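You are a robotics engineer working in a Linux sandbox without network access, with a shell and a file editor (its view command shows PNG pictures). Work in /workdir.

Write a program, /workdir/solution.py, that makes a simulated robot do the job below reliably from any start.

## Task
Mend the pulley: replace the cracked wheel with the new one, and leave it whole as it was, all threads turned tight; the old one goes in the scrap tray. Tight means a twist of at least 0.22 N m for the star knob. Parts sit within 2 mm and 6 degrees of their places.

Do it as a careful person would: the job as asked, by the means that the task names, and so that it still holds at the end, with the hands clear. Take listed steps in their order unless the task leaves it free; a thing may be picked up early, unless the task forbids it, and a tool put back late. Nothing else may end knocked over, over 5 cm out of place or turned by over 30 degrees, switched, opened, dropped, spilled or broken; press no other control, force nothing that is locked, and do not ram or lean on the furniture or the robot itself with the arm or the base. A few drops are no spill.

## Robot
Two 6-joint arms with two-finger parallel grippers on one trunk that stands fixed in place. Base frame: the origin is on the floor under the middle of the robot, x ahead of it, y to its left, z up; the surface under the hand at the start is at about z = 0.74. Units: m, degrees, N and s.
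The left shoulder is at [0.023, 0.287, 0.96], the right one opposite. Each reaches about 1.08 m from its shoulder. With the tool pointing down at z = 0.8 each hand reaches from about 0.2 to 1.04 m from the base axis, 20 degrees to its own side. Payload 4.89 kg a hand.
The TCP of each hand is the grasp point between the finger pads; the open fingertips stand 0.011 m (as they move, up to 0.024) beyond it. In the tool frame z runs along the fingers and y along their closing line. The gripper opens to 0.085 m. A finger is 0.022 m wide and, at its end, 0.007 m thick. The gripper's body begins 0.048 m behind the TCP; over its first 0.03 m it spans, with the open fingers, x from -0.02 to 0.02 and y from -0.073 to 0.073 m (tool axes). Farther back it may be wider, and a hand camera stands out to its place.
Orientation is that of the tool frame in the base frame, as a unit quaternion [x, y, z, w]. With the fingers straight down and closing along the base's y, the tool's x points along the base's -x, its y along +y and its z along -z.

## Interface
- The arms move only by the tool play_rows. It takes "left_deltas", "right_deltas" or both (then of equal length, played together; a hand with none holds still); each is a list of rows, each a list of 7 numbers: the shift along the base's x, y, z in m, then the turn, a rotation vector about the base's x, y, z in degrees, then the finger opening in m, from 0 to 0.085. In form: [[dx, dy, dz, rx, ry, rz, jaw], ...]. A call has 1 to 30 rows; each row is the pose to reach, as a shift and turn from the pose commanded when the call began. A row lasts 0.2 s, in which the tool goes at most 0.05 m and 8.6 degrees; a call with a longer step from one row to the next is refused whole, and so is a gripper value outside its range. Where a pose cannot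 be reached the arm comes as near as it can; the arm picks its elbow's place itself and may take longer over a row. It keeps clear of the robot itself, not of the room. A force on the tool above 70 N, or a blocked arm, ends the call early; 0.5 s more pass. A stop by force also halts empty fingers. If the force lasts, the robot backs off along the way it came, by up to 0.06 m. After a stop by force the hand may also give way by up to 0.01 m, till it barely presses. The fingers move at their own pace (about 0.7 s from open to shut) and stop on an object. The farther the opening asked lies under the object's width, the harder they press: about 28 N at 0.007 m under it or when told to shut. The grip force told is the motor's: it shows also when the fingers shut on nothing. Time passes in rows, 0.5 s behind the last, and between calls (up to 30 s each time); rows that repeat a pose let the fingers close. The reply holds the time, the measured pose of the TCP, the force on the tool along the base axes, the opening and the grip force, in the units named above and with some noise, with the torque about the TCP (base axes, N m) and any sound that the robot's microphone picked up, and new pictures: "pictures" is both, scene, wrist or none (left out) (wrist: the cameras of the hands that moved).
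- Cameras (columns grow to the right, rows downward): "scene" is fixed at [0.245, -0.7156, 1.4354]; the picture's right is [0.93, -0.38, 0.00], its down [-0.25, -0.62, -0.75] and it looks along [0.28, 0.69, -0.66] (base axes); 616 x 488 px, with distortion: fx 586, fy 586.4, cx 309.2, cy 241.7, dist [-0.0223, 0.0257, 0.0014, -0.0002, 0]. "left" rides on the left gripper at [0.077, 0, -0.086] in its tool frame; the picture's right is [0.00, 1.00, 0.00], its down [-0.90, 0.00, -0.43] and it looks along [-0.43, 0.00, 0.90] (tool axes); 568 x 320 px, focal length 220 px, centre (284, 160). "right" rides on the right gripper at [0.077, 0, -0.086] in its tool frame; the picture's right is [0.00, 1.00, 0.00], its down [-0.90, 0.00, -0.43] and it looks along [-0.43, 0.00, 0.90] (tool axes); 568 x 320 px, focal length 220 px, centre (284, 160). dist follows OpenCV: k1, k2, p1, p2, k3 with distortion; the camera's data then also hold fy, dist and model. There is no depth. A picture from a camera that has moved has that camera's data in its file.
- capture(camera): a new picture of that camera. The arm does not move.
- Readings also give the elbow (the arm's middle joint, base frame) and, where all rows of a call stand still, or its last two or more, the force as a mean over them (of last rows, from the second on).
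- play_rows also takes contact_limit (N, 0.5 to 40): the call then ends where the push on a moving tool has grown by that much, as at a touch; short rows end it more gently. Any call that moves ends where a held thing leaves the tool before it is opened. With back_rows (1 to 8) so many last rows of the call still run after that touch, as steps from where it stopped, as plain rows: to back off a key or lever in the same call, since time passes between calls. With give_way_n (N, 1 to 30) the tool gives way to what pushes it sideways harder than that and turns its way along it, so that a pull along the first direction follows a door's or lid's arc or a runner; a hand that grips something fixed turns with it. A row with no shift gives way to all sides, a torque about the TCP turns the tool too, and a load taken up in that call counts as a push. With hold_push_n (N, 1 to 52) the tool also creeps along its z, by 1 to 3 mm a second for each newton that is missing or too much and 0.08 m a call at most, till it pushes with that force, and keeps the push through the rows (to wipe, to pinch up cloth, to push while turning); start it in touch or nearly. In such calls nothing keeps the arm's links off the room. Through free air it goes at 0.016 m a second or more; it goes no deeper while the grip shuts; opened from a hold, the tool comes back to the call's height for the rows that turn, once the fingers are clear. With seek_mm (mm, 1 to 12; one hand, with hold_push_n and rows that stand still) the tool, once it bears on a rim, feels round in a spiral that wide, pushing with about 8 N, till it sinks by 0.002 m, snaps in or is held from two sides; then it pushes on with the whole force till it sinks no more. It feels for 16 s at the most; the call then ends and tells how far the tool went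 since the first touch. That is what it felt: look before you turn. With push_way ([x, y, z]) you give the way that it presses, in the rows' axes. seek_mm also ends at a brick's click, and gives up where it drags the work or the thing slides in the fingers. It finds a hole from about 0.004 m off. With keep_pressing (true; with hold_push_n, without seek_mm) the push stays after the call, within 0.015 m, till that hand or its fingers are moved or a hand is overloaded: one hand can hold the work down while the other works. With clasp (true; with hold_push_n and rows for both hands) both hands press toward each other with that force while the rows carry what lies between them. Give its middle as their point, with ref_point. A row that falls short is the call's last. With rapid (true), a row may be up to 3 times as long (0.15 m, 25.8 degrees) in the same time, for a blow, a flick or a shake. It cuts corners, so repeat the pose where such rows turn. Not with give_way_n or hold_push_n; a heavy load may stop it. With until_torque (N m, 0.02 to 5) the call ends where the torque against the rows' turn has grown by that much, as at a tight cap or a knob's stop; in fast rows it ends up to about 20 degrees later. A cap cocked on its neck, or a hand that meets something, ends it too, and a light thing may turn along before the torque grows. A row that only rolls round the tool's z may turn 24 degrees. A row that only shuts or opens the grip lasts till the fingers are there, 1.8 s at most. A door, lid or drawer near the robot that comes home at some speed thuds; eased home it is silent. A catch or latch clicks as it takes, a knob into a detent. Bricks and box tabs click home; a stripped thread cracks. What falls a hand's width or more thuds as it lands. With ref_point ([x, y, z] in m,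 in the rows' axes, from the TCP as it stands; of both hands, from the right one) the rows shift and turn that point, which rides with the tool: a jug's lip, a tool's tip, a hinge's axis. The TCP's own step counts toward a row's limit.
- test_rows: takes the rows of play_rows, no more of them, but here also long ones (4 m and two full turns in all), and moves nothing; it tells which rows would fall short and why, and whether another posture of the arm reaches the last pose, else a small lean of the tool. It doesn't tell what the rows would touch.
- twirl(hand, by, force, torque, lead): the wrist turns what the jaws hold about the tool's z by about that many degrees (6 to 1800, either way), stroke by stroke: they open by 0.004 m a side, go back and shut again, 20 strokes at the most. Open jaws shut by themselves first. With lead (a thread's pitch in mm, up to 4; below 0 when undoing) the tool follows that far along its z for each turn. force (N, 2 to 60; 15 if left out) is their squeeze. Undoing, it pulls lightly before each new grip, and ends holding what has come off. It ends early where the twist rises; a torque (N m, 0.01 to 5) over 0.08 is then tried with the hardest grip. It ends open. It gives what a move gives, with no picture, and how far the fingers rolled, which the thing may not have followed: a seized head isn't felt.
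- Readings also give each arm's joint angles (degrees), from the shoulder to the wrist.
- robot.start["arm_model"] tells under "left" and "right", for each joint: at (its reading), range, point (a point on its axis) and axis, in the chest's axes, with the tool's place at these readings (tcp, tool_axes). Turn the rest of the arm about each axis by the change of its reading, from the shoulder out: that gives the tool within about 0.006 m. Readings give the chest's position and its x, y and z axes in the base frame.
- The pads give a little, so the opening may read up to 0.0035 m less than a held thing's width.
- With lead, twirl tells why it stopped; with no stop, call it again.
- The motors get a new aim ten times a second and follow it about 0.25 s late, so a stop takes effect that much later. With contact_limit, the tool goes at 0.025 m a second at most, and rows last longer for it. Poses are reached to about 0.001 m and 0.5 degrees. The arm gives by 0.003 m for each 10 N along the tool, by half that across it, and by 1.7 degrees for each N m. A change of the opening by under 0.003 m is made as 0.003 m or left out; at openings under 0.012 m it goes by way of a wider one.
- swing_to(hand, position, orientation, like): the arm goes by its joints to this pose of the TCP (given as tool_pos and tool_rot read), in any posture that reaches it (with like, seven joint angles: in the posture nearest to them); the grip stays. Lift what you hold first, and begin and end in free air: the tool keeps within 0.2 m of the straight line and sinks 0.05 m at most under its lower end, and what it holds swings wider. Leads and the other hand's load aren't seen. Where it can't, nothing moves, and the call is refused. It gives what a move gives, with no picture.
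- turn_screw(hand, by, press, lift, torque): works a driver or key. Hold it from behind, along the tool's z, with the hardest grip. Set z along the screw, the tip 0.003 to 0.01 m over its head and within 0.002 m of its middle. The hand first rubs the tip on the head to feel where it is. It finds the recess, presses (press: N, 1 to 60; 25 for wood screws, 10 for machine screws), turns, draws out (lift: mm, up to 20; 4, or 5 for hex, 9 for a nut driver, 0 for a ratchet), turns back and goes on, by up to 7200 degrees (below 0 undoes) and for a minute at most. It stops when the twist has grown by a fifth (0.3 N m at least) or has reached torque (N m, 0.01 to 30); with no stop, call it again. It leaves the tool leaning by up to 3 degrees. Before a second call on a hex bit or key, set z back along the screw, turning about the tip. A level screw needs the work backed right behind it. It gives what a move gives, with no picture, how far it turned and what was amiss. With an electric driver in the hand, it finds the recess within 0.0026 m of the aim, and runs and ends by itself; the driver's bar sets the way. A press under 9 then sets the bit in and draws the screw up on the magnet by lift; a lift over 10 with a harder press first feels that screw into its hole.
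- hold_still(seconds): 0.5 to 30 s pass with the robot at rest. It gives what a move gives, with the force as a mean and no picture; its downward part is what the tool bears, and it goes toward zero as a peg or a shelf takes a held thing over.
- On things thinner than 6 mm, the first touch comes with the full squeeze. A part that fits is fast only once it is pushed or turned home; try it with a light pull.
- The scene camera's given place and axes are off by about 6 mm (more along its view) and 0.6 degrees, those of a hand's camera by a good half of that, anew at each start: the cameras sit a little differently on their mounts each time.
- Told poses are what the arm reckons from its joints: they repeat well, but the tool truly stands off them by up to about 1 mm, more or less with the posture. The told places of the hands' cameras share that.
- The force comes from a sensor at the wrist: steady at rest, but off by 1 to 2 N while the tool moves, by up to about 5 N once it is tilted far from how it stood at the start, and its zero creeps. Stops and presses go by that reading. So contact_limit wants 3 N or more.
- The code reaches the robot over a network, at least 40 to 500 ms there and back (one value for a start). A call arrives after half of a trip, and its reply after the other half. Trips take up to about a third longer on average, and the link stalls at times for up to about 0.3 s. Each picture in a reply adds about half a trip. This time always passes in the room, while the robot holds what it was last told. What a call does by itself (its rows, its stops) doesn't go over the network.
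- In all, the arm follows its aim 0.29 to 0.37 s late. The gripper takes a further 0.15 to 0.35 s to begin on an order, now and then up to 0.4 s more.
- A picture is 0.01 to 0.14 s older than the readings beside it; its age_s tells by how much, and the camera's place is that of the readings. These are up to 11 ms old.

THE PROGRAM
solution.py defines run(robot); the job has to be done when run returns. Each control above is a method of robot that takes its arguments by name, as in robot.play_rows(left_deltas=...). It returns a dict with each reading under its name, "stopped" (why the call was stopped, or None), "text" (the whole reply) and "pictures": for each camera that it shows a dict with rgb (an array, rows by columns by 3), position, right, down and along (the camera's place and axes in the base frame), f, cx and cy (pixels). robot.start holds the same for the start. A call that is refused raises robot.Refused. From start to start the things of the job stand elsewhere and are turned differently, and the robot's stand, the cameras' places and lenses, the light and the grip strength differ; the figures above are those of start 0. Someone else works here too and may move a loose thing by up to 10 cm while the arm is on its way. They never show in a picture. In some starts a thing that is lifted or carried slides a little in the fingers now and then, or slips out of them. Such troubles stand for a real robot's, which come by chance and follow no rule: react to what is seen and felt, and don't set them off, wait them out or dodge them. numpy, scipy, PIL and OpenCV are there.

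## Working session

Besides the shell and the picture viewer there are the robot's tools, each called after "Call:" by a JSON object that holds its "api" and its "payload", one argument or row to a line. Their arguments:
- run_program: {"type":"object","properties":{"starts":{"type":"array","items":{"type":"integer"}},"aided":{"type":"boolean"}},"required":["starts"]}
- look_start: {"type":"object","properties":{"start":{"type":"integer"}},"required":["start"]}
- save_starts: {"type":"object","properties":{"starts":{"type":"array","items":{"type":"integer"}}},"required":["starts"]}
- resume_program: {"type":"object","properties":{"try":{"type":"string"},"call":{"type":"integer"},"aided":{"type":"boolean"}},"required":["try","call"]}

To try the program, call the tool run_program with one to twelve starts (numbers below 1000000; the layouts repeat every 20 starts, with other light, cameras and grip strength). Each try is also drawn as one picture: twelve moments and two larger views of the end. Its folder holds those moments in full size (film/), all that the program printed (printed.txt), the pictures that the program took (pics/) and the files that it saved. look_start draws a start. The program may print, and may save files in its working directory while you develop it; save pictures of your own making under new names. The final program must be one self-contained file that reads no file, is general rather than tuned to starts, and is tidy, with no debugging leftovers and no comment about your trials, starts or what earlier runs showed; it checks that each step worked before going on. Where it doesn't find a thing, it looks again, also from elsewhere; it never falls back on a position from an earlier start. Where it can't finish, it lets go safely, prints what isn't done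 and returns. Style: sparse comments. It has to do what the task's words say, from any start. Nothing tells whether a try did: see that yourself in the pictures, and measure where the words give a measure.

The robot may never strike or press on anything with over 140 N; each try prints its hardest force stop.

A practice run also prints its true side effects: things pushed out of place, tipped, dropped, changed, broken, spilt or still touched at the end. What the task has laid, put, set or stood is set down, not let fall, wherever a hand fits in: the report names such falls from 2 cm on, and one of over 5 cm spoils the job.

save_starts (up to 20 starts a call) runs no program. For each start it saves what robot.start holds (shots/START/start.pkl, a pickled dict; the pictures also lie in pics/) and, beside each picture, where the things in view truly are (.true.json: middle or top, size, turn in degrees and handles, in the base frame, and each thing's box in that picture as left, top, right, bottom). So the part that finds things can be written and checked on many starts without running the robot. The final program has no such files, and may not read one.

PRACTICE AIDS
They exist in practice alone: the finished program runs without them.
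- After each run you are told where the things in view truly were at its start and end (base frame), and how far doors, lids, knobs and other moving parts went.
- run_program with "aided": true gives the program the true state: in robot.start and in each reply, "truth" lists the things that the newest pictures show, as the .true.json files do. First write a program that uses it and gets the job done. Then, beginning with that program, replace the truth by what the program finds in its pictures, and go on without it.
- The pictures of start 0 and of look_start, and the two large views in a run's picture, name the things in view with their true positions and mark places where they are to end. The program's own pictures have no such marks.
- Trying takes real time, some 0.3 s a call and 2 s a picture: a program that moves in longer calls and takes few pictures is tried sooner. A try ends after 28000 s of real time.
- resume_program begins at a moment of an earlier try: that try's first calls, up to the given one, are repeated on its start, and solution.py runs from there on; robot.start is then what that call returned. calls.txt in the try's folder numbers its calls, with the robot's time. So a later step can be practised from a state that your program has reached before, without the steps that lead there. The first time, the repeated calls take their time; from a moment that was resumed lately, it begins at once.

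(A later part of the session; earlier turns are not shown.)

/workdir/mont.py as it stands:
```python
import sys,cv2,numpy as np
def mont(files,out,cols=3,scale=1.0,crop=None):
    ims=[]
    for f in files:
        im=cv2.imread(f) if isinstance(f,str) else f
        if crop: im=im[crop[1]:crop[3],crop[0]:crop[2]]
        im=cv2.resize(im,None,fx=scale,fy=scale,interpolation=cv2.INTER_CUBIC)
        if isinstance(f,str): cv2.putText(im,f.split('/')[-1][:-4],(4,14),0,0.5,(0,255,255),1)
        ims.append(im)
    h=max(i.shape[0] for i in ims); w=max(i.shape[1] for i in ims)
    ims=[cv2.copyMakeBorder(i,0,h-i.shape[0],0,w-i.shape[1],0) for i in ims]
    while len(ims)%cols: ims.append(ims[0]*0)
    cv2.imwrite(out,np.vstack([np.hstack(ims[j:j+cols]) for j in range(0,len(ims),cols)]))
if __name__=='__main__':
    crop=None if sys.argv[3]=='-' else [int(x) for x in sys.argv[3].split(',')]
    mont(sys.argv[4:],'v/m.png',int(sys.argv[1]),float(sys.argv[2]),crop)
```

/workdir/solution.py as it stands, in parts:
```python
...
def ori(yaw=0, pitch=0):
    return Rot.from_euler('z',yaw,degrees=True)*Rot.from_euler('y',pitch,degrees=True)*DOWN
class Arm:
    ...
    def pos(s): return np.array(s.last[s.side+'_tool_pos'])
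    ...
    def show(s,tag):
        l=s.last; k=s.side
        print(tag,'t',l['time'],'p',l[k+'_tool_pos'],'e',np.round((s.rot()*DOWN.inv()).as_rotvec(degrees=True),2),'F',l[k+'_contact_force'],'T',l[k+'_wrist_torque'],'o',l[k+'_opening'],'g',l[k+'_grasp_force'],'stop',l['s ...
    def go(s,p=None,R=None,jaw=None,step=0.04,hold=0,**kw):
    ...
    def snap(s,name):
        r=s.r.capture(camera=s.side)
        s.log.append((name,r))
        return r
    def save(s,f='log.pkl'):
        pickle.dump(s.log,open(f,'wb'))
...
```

View /workdir/v/m.png

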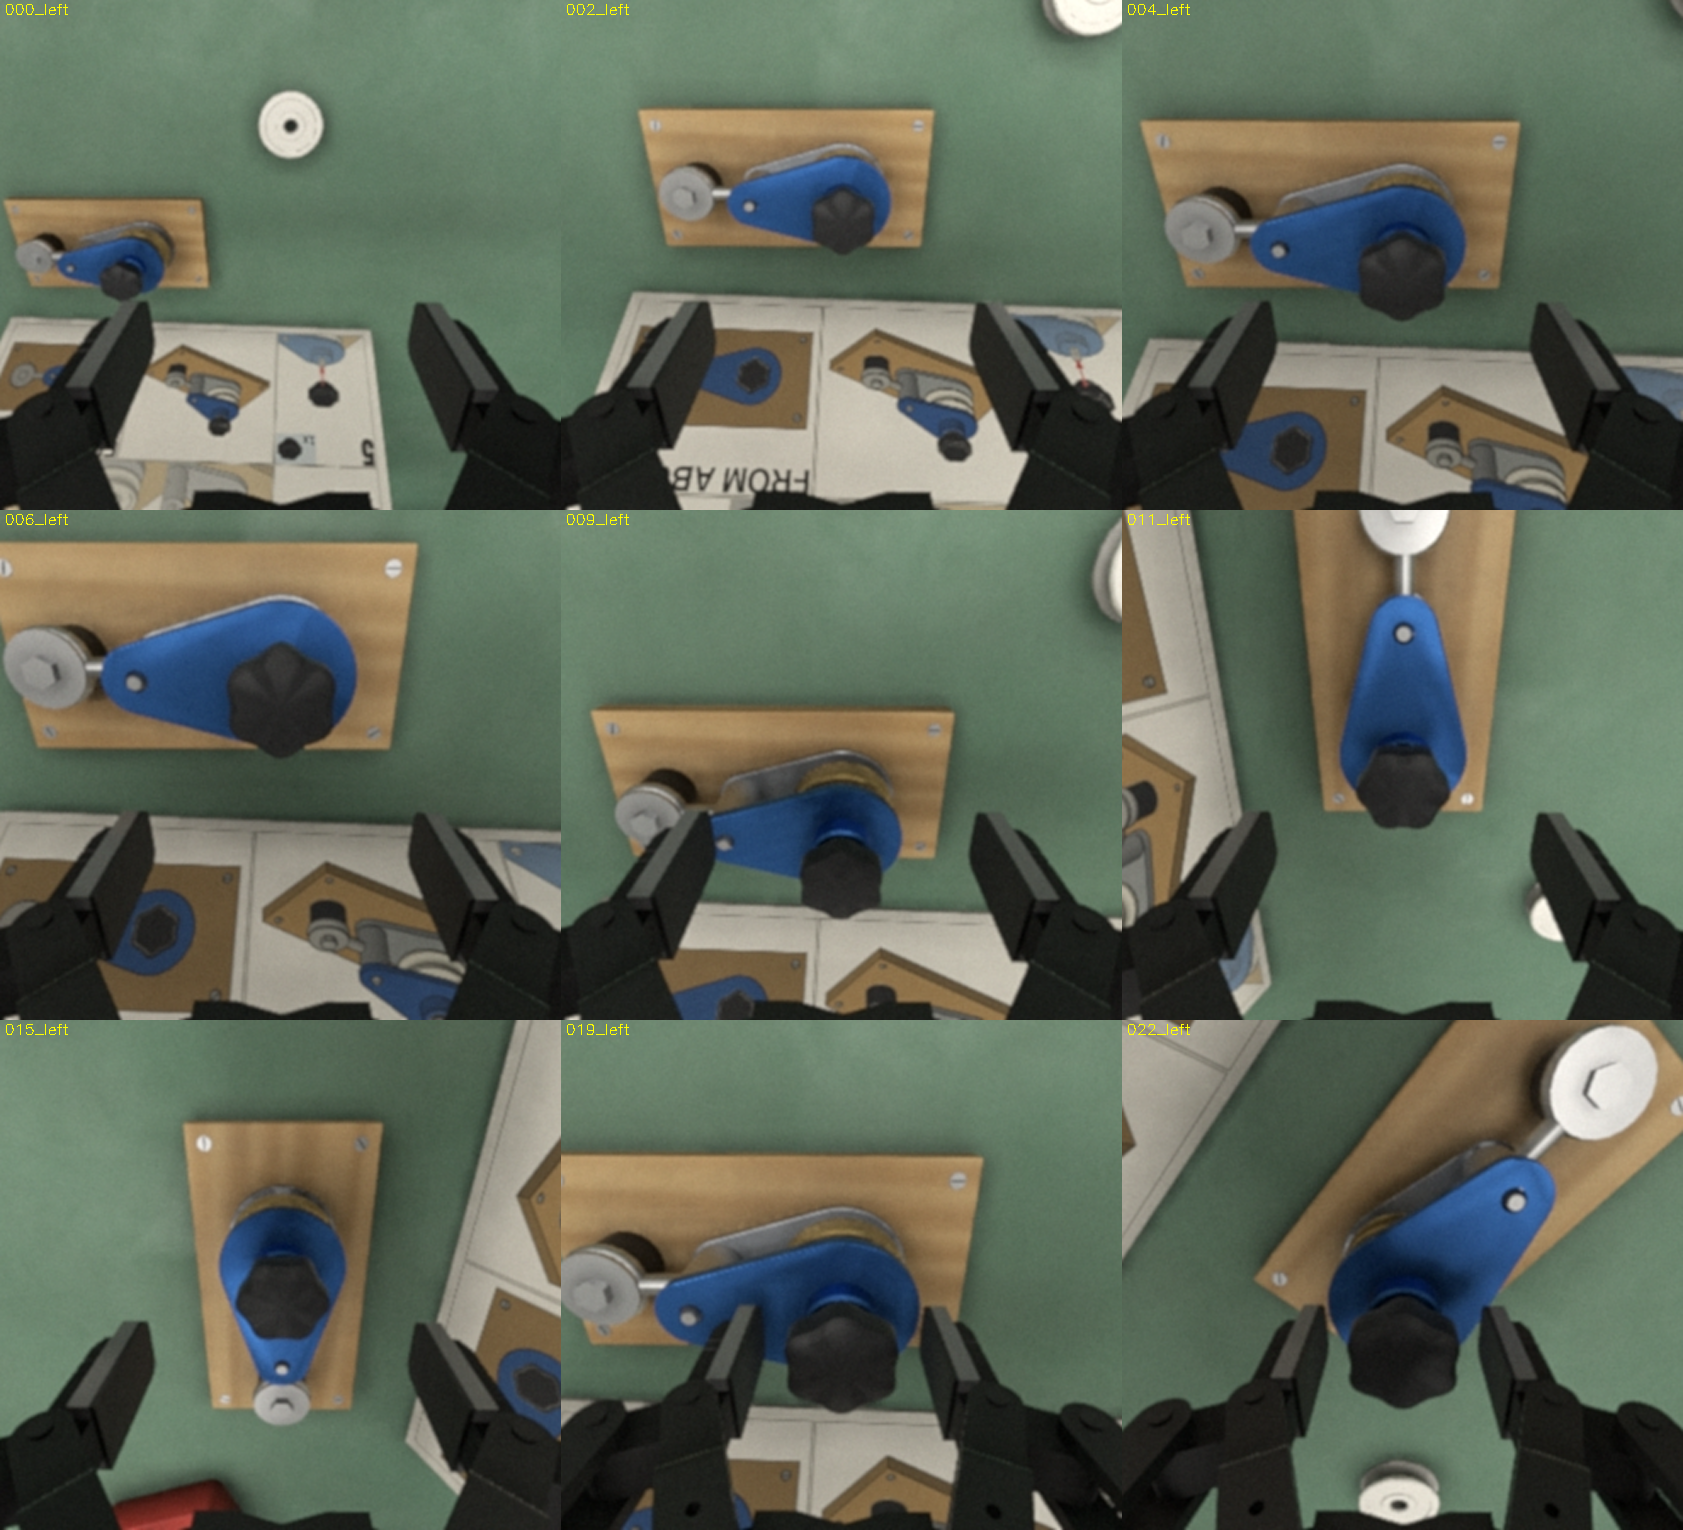

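```bash
cd /workdir; cat base.txt > solution.py; cat >> solution.py <<'EOF'
def tr(r):
    for t in r.get('truth',[]):
        if t['name'] not in('leaflet','scrap','scrap tray','new wheel'): print('   ',t['name'],t['centre'],t['size'],t['yaw'],t['tilt'],t['foot_top_z'])
def run(robot):
    print(robot.start.keys())
    a=Arm.__new__(Arm); a.r=robot; a.side='left'; a.log=[]; a.jaw=0.054
    a.last=robot.hold_still(seconds=0.5)
    for i in range(4):
        a.last=robot.twirl(hand='left',by=-1800,force=15,lead=-1.25); a.show('tw'); print(a.last['text'].split('chest axes')[1][50:]); tr(a.snap('h'))
        if a.last['left_grasp_force']>3: break
    a.save()
EOF
```

```text
(no output)
```

Call:
{"api": "resume_program", "payload": {
  "try": "002_start0",
  "call": 18,
  "aided": true
}}

```text
start 0: the program ran to its end; ended at 223 s after 5 calls; force stops 0; side effects: pl knob is still touched; picture: runs/003_start0/film.png
truly, at the start (base frame, m): new wheel middle [0.515, 0.157, 0.748], turned 61.0 degrees; pulley cover middle [0.636, -0.011, 0.798], turned -90.0 degrees; star knob middle [0.636, 0.01, 0.817], turned -90.0 degrees; cracked wheel middle [0.636, 0.01, 0.774], turned -90.0 degrees; scrap top [0.556, -0.292, 0.744], turned -69.0 degrees; scrap tray middle [0.556, -0.292, 0.755], turned -69.0 degrees; leaflet middle [0.837, 0.041, 0.873], turned -92.0 degrees
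truly, at the end (base frame, m): new wheel middle [0.515, 0.157, 0.748], turned 61.0 degrees; pulley cover middle [0.636, -0.011, 0.799], turned -90.0 degrees; star knob middle [0.636, 0.01, 0.83], turned 39.0 degrees; cracked wheel middle [0.636, 0.01, 0.774], turned -90.0 degrees; scrap top [0.556, -0.292, 0.744], turned -69.0 degrees; leaflet middle [0.837, 0.041, 0.873], turned -92.0 degrees; scrap tray middle [0.556, -0.292, 0.755], turned -69.0 degrees
dict_keys(['stopped', 'text', 'time', 'left_tool_pos', 'left_tool_rot', 'left_contact_force', 'left_wrist_torque', 'left_opening', 'left_grasp_force', 'left_joint angles', 'left_elbow', 'right_tool_pos', 'right_tool_rot', 'right_contact_force', 'right_wrist_torque', 'right_opening', 'right_grasp_force', 'right_joint angles', 'right_elbow', 'chest position', 'chest axes', 'taken', 'truth', 'pictures', 'arm_model'])
tw t 159.5 p [0.6359, 0.01, 0.832] e [  0.86   0.43 130.35] F [0.2, -0.2, -0.1] T [0.03, 0.01, -0.01] o 0.0536 g 0.1 stop None
0]]
fingers rolled: -720.0
strokes: 5
    pulley cover [0.636, -0.011, 0.799] [0.099, 0.059, 0.016] -90.0 0 [0.79, 0.807]
    star knob [0.636, 0.01, 0.822] [0.036, 0.036, 0.021] 40.0 0 [0.812, 0.833]
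    cracked wheel [0.636, 0.01, 0.774] [0.056, 0.056, 0.016] -90.0 0 [0.766, 0.782]
tw t 223.2 p [0.6361, 0.0096, 0.84] e [  0.72   0.43 130.46] F [-0.4, 0.0, -0.7] T [0.0, -0.08, -0.02] o 0.0355 g 27.7 stop it has come off its thread and is still held
0]]
fingers rolled: -720.0
strokes: 5
stopped: it has come off its thread and is still held
    pulley cover [0.636, -0.011, 0.799] [0.099, 0.059, 0.016] -90.0 0 [0.79, 0.807]
    star knob [0.636, 0.01, 0.83] [0.036, 0.036, 0.021] 39.0 1 [0.818, 0.841]
    cracked wheel [0.636, 0.01, 0.774] [0.056, 0.056, 0.016] -90.0 0 [0.766, 0.782]
```

```bash
cd /workdir; cat runs/003_start0/calls.txt | tail -5; cat >> base.txt <<'EOF'
def tr(r):
    for t in r.get('truth',[]):
        if t['name'] not in('leaflet','scrap','scrap tray'): print('   ',t['name'],t['centre'],t['size'],t['yaw'],t['tilt'],t['foot_top_z'])
EOF
cat base.txt > solution.py; cat >> solution.py <<'EOF'
def run(robot):
    a=Arm(robot,'left'); a.jaw=0.025
    c=np.array([0.636,0.01,0.0])
    a.go(c+[0,0,0.87],ori(130)); tr(a.snap('knobheld'))
    a.go(c+[-0.12,-0.08,0.87],ori(0)); tr(a.snap('knobheld2'))
    a.go(c+[-0.12,-0.08,0.775],ori(0))
    a.go(c+[-0.12,-0.08,0.75],ori(0),contact_limit=4); tr(a.snap('knobdown'))
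    a.go(jaw=0.06,hold=2)
    a.go(a.pos()+[0,0,0.05]); tr(a.snap('knobtable'))
    a.go(a.pos()+[0,0,0.05])
    a.go(c+[0,0,0.86],ori(0),jaw=0.085); tr(a.snap('cover'))
    a.go(c+[-0.05,0,0.83],ori(0),jaw=0.085); tr(a.snap('cover'))
    a.go(c+[-0.05,0,0.85],ori(0),jaw=0.085)
    a.go(c+[0.04,0,0.85],ori(0),jaw=0.085); tr(a.snap('cover'))
    a.go(c+[0,0,0.85],ori(0),jaw=0.045)
    a.go(c+[0,0,0.80],ori(0),contact_limit=4); tr(a.snap('covertouch'))
    a.go(a.pos()+[0,0,0.002])
    a.go(jaw=0.0,hold=2);  tr(a.snap('covergrip'))
    a.go(a.pos()+[0,0,0.04],step=0.005);  tr(a.snap('coverup'))
    a.go(c+[-0.12,0.03,0.86],ori(0)); tr(a.snap('coverheld'))
    a.go(c+[-0.12,0.03,0.78],ori(0))
    a.go(c+[-0.12,0.03,0.75],ori(0),contact_limit=4); tr(a.snap('coverdown'))
    a.go(jaw=0.05,hold=2)
    a.go(a.pos()+[0,0,0.05]); tr(a.snap('covertable'))
    a.go(a.pos()+[0,0,0.05])
    a.go(c+[0,0,0.85],ori(0),jaw=0.085); tr(a.snap('spacer'))
    a.go(c+[0.04,0,0.84],ori(0),jaw=0.085); tr(a.snap('spacer'))
    a.go(c+[-0.05,0,0.84],ori(0),jaw=0.085); tr(a.snap('spacer'))
    a.save()
EOF
```

```text
19 92.6 s hold_still
20 159.5 s twirl
21 159.6 s capture
22 223.2 s twirl
23 223.3 s capture
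```

Call:
{"api": "resume_program", "payload": {
  "try": "003_start0",
  "call": 23,
  "aided": true
}}

```text
start 0: the program ran to its end; ended at 266 s after 41 calls; force stops 0; side effects: none; picture: runs/004_start0/film.png
truly, at the start (base frame, m): new wheel middle [0.515, 0.157, 0.748], turned 61.0 degrees; pulley cover middle [0.636, -0.011, 0.798], turned -90.0 degrees; star knob middle [0.636, 0.01, 0.817], turned -90.0 degrees; cracked wheel middle [0.636, 0.01, 0.774], turned -90.0 degrees; scrap top [0.556, -0.292, 0.744], turned -69.0 degrees; scrap tray middle [0.556, -0.292, 0.755], turned -69.0 degrees; leaflet middle [0.837, 0.041, 0.873], turned -92.0 degrees
truly, at the end (base frame, m): new wheel middle [0.515, 0.157, 0.748], turned 61.0 degrees; brass spacer middle [0.636, 0.01, 0.786], turned -90.0 degrees; pulley cover middle [0.516, 0.02, 0.748], turned -90.0 degrees; star knob middle [0.517, -0.069, 0.75], turned -91.0 degrees; cracked wheel middle [0.636, 0.01, 0.774], turned -90.0 degrees; scrap top [0.556, -0.292, 0.744], turned -69.0 degrees; leaflet middle [0.837, 0.041, 0.873], turned -92.0 degrees; scrap tray middle [0.556, -0.292, 0.755], turned -69.0 degrees
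6, 0.021] -91.0 0 [0.74, 0.761]
    cracked wheel [0.636, 0.01, 0.774] [0.056, 0.056, 0.016] -90.0 0 [0.766, 0.782]
go t 259.1 p [0.5157, 0.0404, 0.7695] e [0.   0.   0.34] F [-0.6, 0.2, -0.1] T [-0.03, -0.1, 0.0] o 0.0499 g 0.0 stop None
go t 260.3 p [0.5158, 0.0404, 0.8197] e [ 0.   -0.11  0.34] F [-0.7, 0.0, -0.4] T [0.0, -0.1, -0.01] o 0.0504 g 0.0 stop None
    new wheel [0.515, 0.157, 0.748] [0.056, 0.056, 0.016] 61.0 0 [0.74, 0.756]
    brass spacer [0.636, 0.01, 0.786] [0.022, 0.022, 0.008] -90.0 0 [0.782, 0.79]
    pulley cover [0.516, 0.02, 0.748] [0.099, 0.059, 0.016] -90.0 0 [0.74, 0.756]
    star knob [0.517, -0.069, 0.75] [0.036, 0.036, 0.021] -91.0 0 [0.74, 0.761]
    cracked wheel [0.636, 0.01, 0.774] [0.056, 0.056, 0.016] -90.0 0 [0.766, 0.782]
go t 261.7 p [0.5156, 0.0405, 0.8696] e [0.   0.   0.34] F [-0.1, 0.5, -0.4] T [-0.07, -0.02, -0.02] o 0.0504 g 0.0 stop None
go t 263.3 p [0.636, 0.0096, 0.8494] e [ 0.   -0.11 -0.23] F [-0.1, 0.1, -0.2] T [-0.02, -0.02, -0.02] o 0.0851 g 0.2 stop None
    new wheel [0.515, 0.157, 0.748] [0.056, 0.056, 0.016] 61.0 0 [0.74, 0.756]
    brass spacer [0.636, 0.01, 0.786] [0.022, 0.022, 0.008] -90.0 0 [0.782, 0.79]
    pulley cover [0.516, 0.02, 0.748] [0.099, 0.059, 0.016] -90.0 0 [0.74, 0.756]
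    star knob [0.517, -0.069, 0.75] [0.036, 0.036, 0.021] -91.0 0 [0.74, 0.761]
    cracked wheel [0.636, 0.01, 0.774] [0.056, 0.056, 0.016] -90.0 0 [0.766, 0.782]
go t 264.7 p [0.6763, 0.0101, 0.8408] e [0.   0.   0.34] F [-0.7, 0.2, 0.3] T [-0.02, -0.12, -0.02] o 0.0851 g 0.0 stop None
    new wheel [0.515, 0.157, 0.748] [0.056, 0.056, 0.016] 61.0 0 [0.74, 0.756]
    brass spacer [0.636, 0.01, 0.786] [0.022, 0.022, 0.008] -90.0 0 [0.782, 0.79]
    pulley cover [0.516, 0.02, 0.748] [0.099, 0.059, 0.016] -90.0 0 [0.74, 0.756]
    star knob [0.517, -0.069, 0.75] [0.036, 0.036, 0.021] -91.0 0 [0.74, 0.761]
    cracked wheel [0.636, 0.01, 0.774] [0.056, 0.056, 0.016] -90.0 0 [0.766, 0.782]
go t 266.2 p [0.5855, 0.0104, 0.8402] e [ 0.   -0.23 -0.23] F [0.0, -0.2, -0.2] T [0.04, -0.01, -0.02] o 0.0851 g 0.1 stop None
    new wheel [0.515, 0.157, 0.748] [0.056, 0.056, 0.016] 61.0 0 [0.74, 0.756]
    brass spacer [0.636, 0.01, 0.786] [0.022, 0.022, 0.008] -90.0 0 [0.782, 0.79]
    pulley cover [0.516, 0.02, 0.748] [0.099, 0.059, 0.016] -90.0 0 [0.74, 0.756]
    star knob [0.517, -0.069, 0.75] [0.036, 0.036, 0.021] -91.0 0 [0.74, 0.761]
    cracked wheel [0.636, 0.01, 0.774] [0.056, 0.056, 0.016] -90.0 0 [0.766, 0.782]
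```

```bash
cd /workdir; grep ^go runs/004_start0/printed.txt | cut -c1-150;  python3 mont.py 5 1.3 140,40,430,320 $(ls runs/004_start0/pics/*left.png | tail -15)
```

```text
go t 224.4 p [0.636, 0.01, 0.8693] e [  0.29  -0.14 129.95] F [-0.5, 0.3, -0.1] T [-0.03, -0.08, 0.01] o 0.0355 g 27.7 stop None
go t 228.8 p [0.5163, -0.0698, 0.8707] e [0.   0.34 0.34] F [-0.2, 0.7, -0.2] T [-0.09, -0.03, -0.03] o 0.0355 g 28.1 stop None
go t 230.3 p [0.5162, -0.0702, 0.775] e [-0.11  0.   -0.11] F [-0.5, -0.1, -0.1] T [0.01, -0.09, 0.0] o 0.0355 g 28.3 stop None
go t 231.9 p [0.5156, -0.0701, 0.763] e [ 0.    0.   -0.11] F [-0.6, 0.6, 1.3] T [-0.04, -0.06, 0.0] o 0.0355 g 27.8 stop stopped in row 1 (left hand)
go t 234.1 p [0.5156, -0.0701, 0.7631] e [ 0.    0.   -0.11] F [-0.4, 0.3, 0.1] T [-0.04, -0.06, 0.0] o 0.0608 g 0.1 stop None
go t 235.3 p [0.5156, -0.0698, 0.8126] e [-0.11  0.   -0.11] F [-0.3, 0.1, -0.1] T [0.0, -0.06, -0.02] o 0.0608 g 0.0 stop None
go t 236.6 p [0.5159, -0.07, 0.863] e [-0.11  0.   -0.11] F [-0.9, 0.2, 0.0] T [-0.03, -0.14, -0.03] o 0.0608 g 0.0 stop None
go t 238.3 p [0.6364, 0.0098, 0.86] e [ 0.11  0.11 -0.11] F [-0.3, 0.4, 0.2] T [-0.05, -0.07, -0.01] o 0.0851 g 0.0 stop None
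go t 239.7 p [0.5856, 0.0101, 0.8299] e [ 0.23 -0.11 -0.11] F [-0.1, 0.2, -0.3] T [-0.02, -0.04, 0.0] o 0.0851 g 0.1 stop None
go t 240.8 p [0.5853, 0.0101, 0.8499] e [-0.34 -0.23  0.46] F [0.0, 0.5, -0.1] T [-0.08, -0.02, -0.04] o 0.0851 g 0.2 stop None
go t 242.2 p [0.6768, 0.0103, 0.8504] e [ 0.34  0.23 -0.11] F [-0.3, 0.2, -0.3] T [-0.04, -0.08, 0.0] o 0.0851 g 0.0 stop None
go t 243.6 p [0.6356, 0.0098, 0.8498] e [-0.23  0.11 -0.11] F [0.3, 0.4, -0.5] T [-0.05, 0.03, 0.01] o 0.0451 g 0.0 stop None
go t 245.9 p [0.6361, 0.0097, 0.8179] e [-0.11  0.11 -0.11] F [-0.8, 0.6, 1.3] T [-0.04, -0.06, -0.01] o 0.0451 g 0.0 stop stopped in row 2 (left hand
go t 247.1 p [0.6358, 0.0097, 0.8197] e [-0.11  0.   -0.11] F [-0.6, 0.3, -0.4] T [-0.01, -0.09, -0.02] o 0.0451 g 0.2 stop None
go t 249.1 p [0.6359, 0.0097, 0.8199] e [-0.11  0.   -0.11] F [-0.1, 0.4, 0.4] T [0.0, -0.02, 0.0] o 0.028 g 27.4 stop None
go t 251.9 p [0.6359, 0.0101, 0.8601] e [-0.11  0.   -0.11] F [-0.2, 0.2, -1.1] T [-0.02, -0.03, -0.01] o 0.028 g 27.9 stop None
go t 253.7 p [0.5164, 0.0394, 0.8599] e [-0.11  0.   -0.11] F [0.2, 0.3, -0.9] T [-0.01, 0.02, -0.01] o 0.028 g 28.1 stop None
go t 255.0 p [0.5155, 0.04, 0.7799] e [ 0.34 -0.23 -0.11] F [-0.3, 0.1, -0.7] T [-0.02, -0.04, -0.01] o 0.028 g 28.0 stop None
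go t 256.5 p [0.5156, 0.0399, 0.7695] e [0.   0.   0.34] F [-0.2, -0.2, 0.7] T [-0.08, -0.09, 0.01] o 0.028 g 27.5 stop stopped in row 1 (left hand): 
go t 259.1 p [0.5157, 0.0404, 0.7695] e [0.   0.   0.34] F [-0.6, 0.2, -0.1] T [-0.03, -0.1, 0.0] o 0.0499 g 0.0 stop None
go t 260.3 p [0.5158, 0.0404, 0.8197] e [ 0.   -0.11  0.34] F [-0.7, 0.0, -0.4] T [0.0, -0.1, -0.01] o 0.0504 g 0.0 stop None
go t 261.7 p [0.5156, 0.0405, 0.8696] e [0.   0.   0.34] F [-0.1, 0.5, -0.4] T [-0.07, -0.02, -0.02] o 0.0504 g 0.0 stop None
go t 263.3 p [0.636, 0.0096, 0.8494] e [ 0.   -0.11 -0.23] F [-0.1, 0.1, -0.2] T [-0.02, -0.02, -0.02] o 0.0851 g 0.2 stop None
go t 264.7 p [0.6763, 0.0101, 0.8408] e [0.   0.   0.34] F [-0.7, 0.2, 0.3] T [-0.02, -0.12, -0.02] o 0.0851 g 0.0 stop None
go t 266.2 p [0.5855, 0.0104, 0.8402] e [ 0.   -0.23 -0.23] F [0.0, -0.2, -0.2] T [0.04, -0.01, -0.02] o 0.0851 g 0.1 stop None
```

View /workdir/v/m.png

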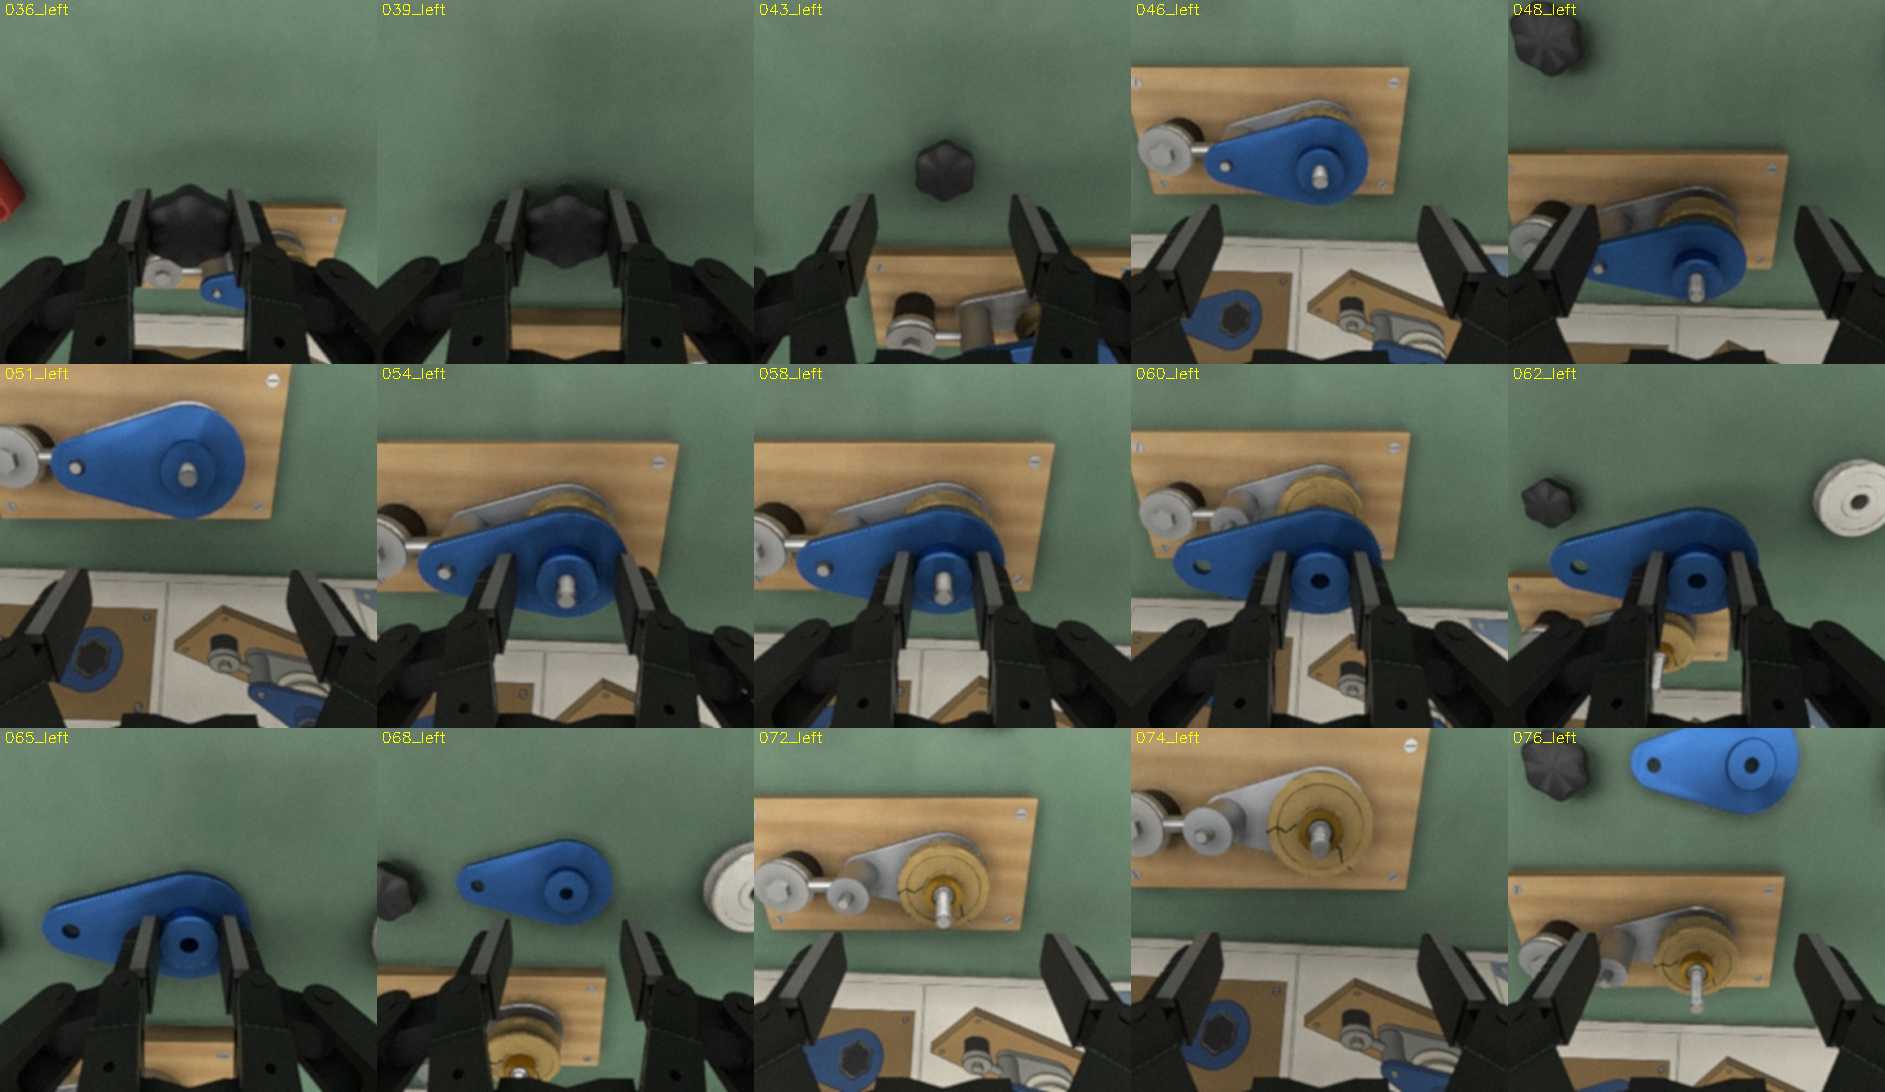

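```bash
cd /workdir; tail -2 runs/004_start0/calls.txt; cat base.txt > solution.py; cat >> solution.py <<'EOF'
def run(robot):
    a=Arm(robot,'left')
    c=np.array([0.636,0.01,0.0])
    a.go(c+[0,0.15,0.86],ori(0))
    for j in (0.085,0.07,0.056,0.036,0.022,0.0):
        a.go(c+[0,0.15,0.775],ori(0),jaw=j,hold=3)
        a.go(c+[0,0.15,0.745],ori(0),contact_limit=4)
    a.go(c+[0,0.15,0.87],ori(0))
    a.go(c+[0,0,0.87],ori(0))
    a.go(c+[0,0,0.82],ori(0),contact_limit=4); print('stud top')
    a.go(c+[0,0,0.85],ori(0),jaw=0.036,hold=2)
    a.go(c+[0,0,0.79],ori(0),contact_limit=4); tr(a.snap('spacertouch'))
    a.go(a.pos()+[0,0,0.002])
    a.go(jaw=0.0,hold=2);  tr(a.snap('spacergrip'))
    a.go(a.pos()+[0,0,0.05],step=0.005);  tr(a.snap('spacerup'))
    a.go(c+[0,0.15,0.86],ori(0)); tr(a.snap('spacerheld'))
    a.go(c+[0,0.15,0.775],ori(0))
    a.go(c+[0,0.15,0.75],ori(0),contact_limit=4); tr(a.snap('spacerdown'))
    a.go(jaw=0.04,hold=2)
    a.go(a.pos()+[0,0,0.05]); tr(a.snap('spacertable'))
    a.go(a.pos()+[0,0,0.05])
    a.go(c+[0,0,0.85],ori(0),jaw=0.075); tr(a.snap('old'))
    a.go(c+[0,0,0.85],ori(90),jaw=0.075); tr(a.snap('old'))
    a.go(c+[0,0,0.785],ori(90),contact_limit=4); tr(a.snap('oldat'))
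    a.go(jaw=0.0,hold=2);  tr(a.snap('oldgrip'))
    a.go(a.pos()+[0,0,0.07],step=0.005);  tr(a.snap('oldup'))
    a.go([0.556,-0.292,0.86],ori(21)); tr(a.snap('overtray'))
    a.go([0.556,-0.292,0.78],ori(21))
    a.go([0.556,-0.292,0.75],ori(21),contact_limit=4); tr(a.snap('intray'))
    a.go(jaw=0.07,hold=2)
    a.go(a.pos()+[0,0,0.1]); tr(a.snap('tray'))
    a.go(c+[0,0,0.86],ori(0),jaw=0.085); tr(a.snap('bare'))
    a.go(c+[0.04,0,0.85],ori(0)); tr(a.snap('bare'))
    a.go(c+[-0.07,0,0.85],ori(0)); tr(a.snap('bare'))
    a.go(c+[-0.05,0,0.82],ori(0,-30)); tr(a.snap('bare'))
    a.go(c+[-0.05,0,0.86],ori(0))
    a.go([0.515,0.157,0.86],ori(90)); tr(a.snap('new'))
    a.go([0.515,0.157,0.80],ori(90),jaw=0.075); tr(a.snap('new'))
    a.go([0.515,0.157,0.762],ori(90),contact_limit=4); tr(a.snap('new'))
    a.go(jaw=0.0,hold=2);  tr(a.snap('newgrip'))
    a.go(a.pos()+[0,0,0.1]); tr(a.snap('newup'))
    a.go(c+[0,0,0.845],ori(90)); tr(a.snap('newover'))
    a.save()
EOF
```

```text
63 266.2 s play_rows
64 266.4 s capture
```

Call:
{"api": "resume_program", "payload": {
  "try": "004_start0",
  "call": 64,
  "aided": true
}}

```text
start 0: the program ran to its end; ended at 360 s after 72 calls; force stops 0; side effects: pl wheel is still touched; picture: runs/005_start0/film.png
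truly, at the start (base frame, m): new wheel middle [0.515, 0.157, 0.748], turned 61.0 degrees; pulley cover middle [0.636, -0.011, 0.798], turned -90.0 degrees; star knob middle [0.636, 0.01, 0.817], turned -90.0 degrees; cracked wheel middle [0.636, 0.01, 0.774], turned -90.0 degrees; scrap top [0.556, -0.292, 0.744], turned -69.0 degrees; scrap tray middle [0.556, -0.292, 0.755], turned -69.0 degrees; leaflet middle [0.837, 0.041, 0.873], turned -92.0 degrees
truly, at the end (base frame, m): new wheel middle [0.635, 0.009, 0.831], turned 61.0 degrees; brass spacer middle [0.636, 0.16, 0.744], turned -90.0 degrees; pulley cover middle [0.516, 0.02, 0.748], turned -90.0 degrees; star knob middle [0.517, -0.069, 0.75], turned -91.0 degrees; cracked wheel middle [0.556, -0.293, 0.752], turned -159.0 degrees; scrap top [0.556, -0.292, 0.744], turned -69.0 degrees; leaflet middle [0.837, 0.041, 0.873], turned -92.0 degrees; scrap tray middle [0.556, -0.292, 0.755], turned -69.0 degrees
6] 61.0 0 [0.74, 0.756]
    brass spacer [0.636, 0.16, 0.744] [0.022, 0.022, 0.008] -90.0 0 [0.74, 0.748]
    pulley cover [0.516, 0.02, 0.748] [0.099, 0.059, 0.016] -90.0 0 [0.74, 0.756]
    star knob [0.517, -0.069, 0.75] [0.036, 0.036, 0.021] -91.0 0 [0.74, 0.761]
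    cracked wheel [0.556, -0.293, 0.752] [0.056, 0.056, 0.016] -159.0 0 [0.744, 0.76]
go t 353.8 p [0.5152, 0.1568, 0.7624] e [ 0.25 -0.13 90.16] F [-0.2, 0.1, 0.1] T [-0.02, -0.05, 0.0] o 0.0749 g 0.0 stop None
    new wheel [0.515, 0.157, 0.748] [0.056, 0.056, 0.016] 61.0 0 [0.74, 0.756]
    brass spacer [0.636, 0.16, 0.744] [0.022, 0.022, 0.008] -90.0 0 [0.74, 0.748]
    pulley cover [0.516, 0.02, 0.748] [0.099, 0.059, 0.016] -90.0 0 [0.74, 0.756]
    star knob [0.517, -0.069, 0.75] [0.036, 0.036, 0.021] -91.0 0 [0.74, 0.761]
    cracked wheel [0.556, -0.293, 0.752] [0.056, 0.056, 0.016] -159.0 0 [0.744, 0.76]
go t 355.9 p [0.5152, 0.1568, 0.7625] e [ 0.25 -0.13 90.16] F [-0.3, 0.0, 0.2] T [-0.01, -0.07, 0.0] o 0.0557 g 27.3 stop None
    new wheel [0.515, 0.157, 0.748] [0.056, 0.056, 0.016] 61.0 0 [0.74, 0.756]
    brass spacer [0.636, 0.16, 0.744] [0.022, 0.022, 0.008] -90.0 0 [0.74, 0.748]
    pulley cover [0.516, 0.02, 0.748] [0.099, 0.059, 0.016] -90.0 0 [0.74, 0.756]
    star knob [0.517, -0.069, 0.75] [0.036, 0.036, 0.021] -91.0 0 [0.74, 0.761]
    cracked wheel [0.556, -0.293, 0.752] [0.056, 0.056, 0.016] -159.0 0 [0.744, 0.76]
go t 357.5 p [0.5154, 0.1569, 0.8623] e [ 0.38 -0.13 90.16] F [-0.5, 0.9, -0.7] T [-0.12, -0.08, -0.02] o 0.0557 g 27.1 stop None
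    new wheel [0.515, 0.157, 0.848] [0.056, 0.056, 0.016] 61.0 0 [0.84, 0.856]
    brass spacer [0.636, 0.16, 0.744] [0.022, 0.022, 0.008] -90.0 0 [0.74, 0.748]
    pulley cover [0.516, 0.02, 0.748] [0.099, 0.059, 0.016] -90.0 0 [0.74, 0.756]
    star knob [0.517, -0.069, 0.75] [0.036, 0.036, 0.021] -91.0 0 [0.74, 0.761]
    cracked wheel [0.556, -0.293, 0.752] [0.056, 0.056, 0.016] -159.0 0 [0.744, 0.76]
go t 359.5 p [0.6356, 0.0095, 0.8449] e [-0.13  0.13 90.16] F [0.1, 0.6, -0.7] T [-0.09, 0.0, -0.02] o 0.0557 g 27.5 stop None
    new wheel [0.635, 0.009, 0.83] [0.056, 0.056, 0.016] 61.0 0 [0.822, 0.839]
    brass spacer [0.636, 0.16, 0.744] [0.022, 0.022, 0.008] -90.0 0 [0.74, 0.748]
    pulley cover [0.516, 0.02, 0.748] [0.099, 0.059, 0.016] -90.0 0 [0.74, 0.756]
    star knob [0.517, -0.069, 0.75] [0.036, 0.036, 0.021] -91.0 0 [0.74, 0.761]
    cracked wheel [0.556, -0.293, 0.752] [0.056, 0.056, 0.016] -159.0 0 [0.744, 0.76]
```

```bash
cd /workdir; grep ^go runs/005_start0/printed.txt | sed -E 's/ e \[.*\] F/ F/; s/ T \[.*\] o/ o/' | cut -c1-110;  python3 mont.py 6 1.15 140,40,430,320 $(ls runs/005_start0/pics/*left.png | tail -24)
```

```text
go t 268.0 p [0.6368, 0.1604, 0.8595] F [-0.4, 0.2, -0.5] o 0.0851 g 0.0 stop None
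go t 270.0 p [0.6357, 0.1594, 0.7747] F [-0.4, -0.1, 0.5] o 0.0851 g 0.1 stop None
go t 272.1 p [0.6361, 0.1603, 0.7508] F [0.6, 0.0, 0.4] o 0.0851 g 0.0 stop stopped in row 1 (left hand): the 
go t 273.7 p [0.6354, 0.1597, 0.7747] F [0.3, 0.5, -0.5] o 0.0704 g 0.0 stop None
go t 275.5 p [0.6361, 0.1602, 0.756] F [0.4, 0.0, 1.0] o 0.0704 g 0.6 stop stopped in row 1 (left hand): the f
go t 277.1 p [0.6359, 0.1601, 0.7742] F [0.0, 0.0, -0.9] o 0.056 g 0.0 stop None
go t 278.8 p [0.6362, 0.1602, 0.7597] F [-0.1, 0.0, 0.7] o 0.056 g 0.1 stop stopped in row 1 (left hand): the 
go t 280.4 p [0.6361, 0.1592, 0.7742] F [-0.4, 0.3, -0.4] o 0.036 g 0.0 stop None
go t 281.9 p [0.6361, 0.1594, 0.7628] F [-0.5, -0.3, 0.3] o 0.036 g 0.1 stop stopped in row 1 (left hand): the
go t 283.5 p [0.6354, 0.1608, 0.7751] F [0.1, 0.5, -0.4] o 0.0221 g 0.1 stop None
go t 285.1 p [0.6361, 0.1601, 0.764] F [-0.3, -0.3, 0.5] o 0.0221 g 0.1 stop stopped in row 1 (left hand): the
go t 286.6 p [0.6357, 0.1601, 0.7746] F [-0.6, 0.2, -0.7] o 0.0 g 22.3 stop None
go t 288.2 p [0.6365, 0.1602, 0.7637] F [0.1, -0.1, 0.1] o 0.0 g 22.3 stop stopped in row 1 (left hand): the f
go t 289.6 p [0.6355, 0.1598, 0.8702] F [-0.2, 0.2, -0.1] o 0.0 g 22.6 stop None
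go t 291.1 p [0.6358, 0.0102, 0.8693] F [-0.5, 0.2, 0.0] o 0.0 g 22.6 stop None
go t 293.4 p [0.6359, 0.0099, 0.8413] F [-0.7, -0.4, 1.2] o 0.0 g 22.8 stop stopped in row 2 (left hand): the 
go t 294.8 p [0.636, 0.0102, 0.8494] F [0.2, -0.4, -0.3] o 0.036 g 0.1 stop None
go t 297.7 p [0.6362, 0.0095, 0.8047] F [-0.9, 0.2, 1.5] o 0.036 g 0.0 stop stopped in row 2 (left hand): the 
go t 298.9 p [0.6362, 0.01, 0.8068] F [-0.3, -0.3, 0.1] o 0.036 g 0.1 stop None
go t 300.6 p [0.6362, 0.01, 0.8069] F [-0.1, 0.0, 0.1] o 0.0221 g 27.4 stop None
go t 303.8 p [0.6361, 0.0101, 0.8568] F [-0.2, -0.1, -0.3] o 0.0221 g 27.7 stop None
go t 305.7 p [0.636, 0.1594, 0.8599] F [-0.3, 0.7, -0.1] o 0.0221 g 27.7 stop None
go t 307.3 p [0.6358, 0.1602, 0.7748] F [-0.1, 0.3, 0.1] o 0.0221 g 28.4 stop None
go t 308.8 p [0.6359, 0.1601, 0.7647] F [-0.1, 0.1, 0.7] o 0.0221 g 28.0 stop stopped in row 1 (left hand): th
go t 310.8 p [0.6359, 0.1601, 0.7647] F [-0.2, 0.3, 0.1] o 0.04 g 0.0 stop None
go t 311.9 p [0.6358, 0.1604, 0.8145] F [0.0, 0.6, -0.3] o 0.04 g 0.0 stop None
go t 313.3 p [0.636, 0.1602, 0.8648] F [-0.2, 0.4, 0.2] o 0.04 g 0.0 stop None
go t 314.9 p [0.6365, 0.0099, 0.85] F [0.1, 0.3, -0.3] o 0.0749 g 0.0 stop None
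go t 318.2 p [0.6363, 0.0099, 0.8498] F [0.4, 0.4, -0.3] o 0.0749 g 0.2 stop None
go t 321.8 p [0.6357, 0.0102, 0.7853] F [-0.4, 0.0, 0.0] o 0.0749 g 0.1 stop None
go t 323.7 p [0.6356, 0.0103, 0.7854] F [-0.3, -0.4, 0.2] o 0.056 g 27.8 stop None
go t 327.5 p [0.6354, 0.0106, 0.8555] F [-0.3, 0.4, -1.2] o 0.056 g 26.9 stop None
go t 330.2 p [0.5561, -0.2923, 0.8596] F [0.0, 1.0, -1.0] o 0.056 g 27.2 stop None
go t 331.6 p [0.5561, -0.2923, 0.7802] F [-0.1, 0.5, -0.2] o 0.056 g 27.7 stop None
go t 333.4 p [0.5562, -0.2921, 0.7638] F [0.3, -0.6, 0.7] o 0.056 g 26.8 stop stopped in row 1 (left hand): th
go t 335.6 p [0.5562, -0.2921, 0.7638] F [-0.5, -0.1, 0.0] o 0.0701 g 0.1 stop None
go t 337.0 p [0.5559, -0.2921, 0.8611] F [-0.5, 0.3, -0.3] o 0.0701 g 0.1 stop None
go t 339.5 p [0.6361, 0.0104, 0.8603] F [-0.8, 0.1, -0.2] o 0.0848 g 0.0 stop None
go t 340.9 p [0.6761, 0.0104, 0.8494] F [0.1, 0.5, 0.2] o 0.0848 g 0.0 stop None
go t 342.5 p [0.5658, 0.01, 0.8501] F [-0.1, 0.6, 0.1] o 0.0848 g 0.1 stop None
go t 344.3 p [0.5861, 0.0094, 0.8203] F [-1.3, 0.9, -0.5] o 0.0848 g 0.0 stop None
go t 346.1 p [0.5858, 0.0103, 0.8591] F [-0.3, 0.4, -0.6] o 0.0848 g 0.1 stop None
go t 349.3 p [0.5147, 0.1569, 0.8605] F [-0.3, 0.3, -0.3] o 0.0848 g 0.0 stop None
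go t 351.3 p [0.5149, 0.1569, 0.7999] F [-0.2, 0.9, 0.4] o 0.0749 g 0.1 stop None
go t 353.8 p [0.5152, 0.1568, 0.7624] F [-0.2, 0.1, 0.1] o 0.0749 g 0.0 stop None
go t 355.9 p [0.5152, 0.1568, 0.7625] F [-0.3, 0.0, 0.2] o 0.0557 g 27.3 stop None
go t 357.5 p [0.5154, 0.1569, 0.8623] F [-0.5, 0.9, -0.7] o 0.0557 g 27.1 stop None
go t 359.5 p [0.6356, 0.0095, 0.8449] F [0.1, 0.6, -0.7] o 0.0557 g 27.5 stop None
```

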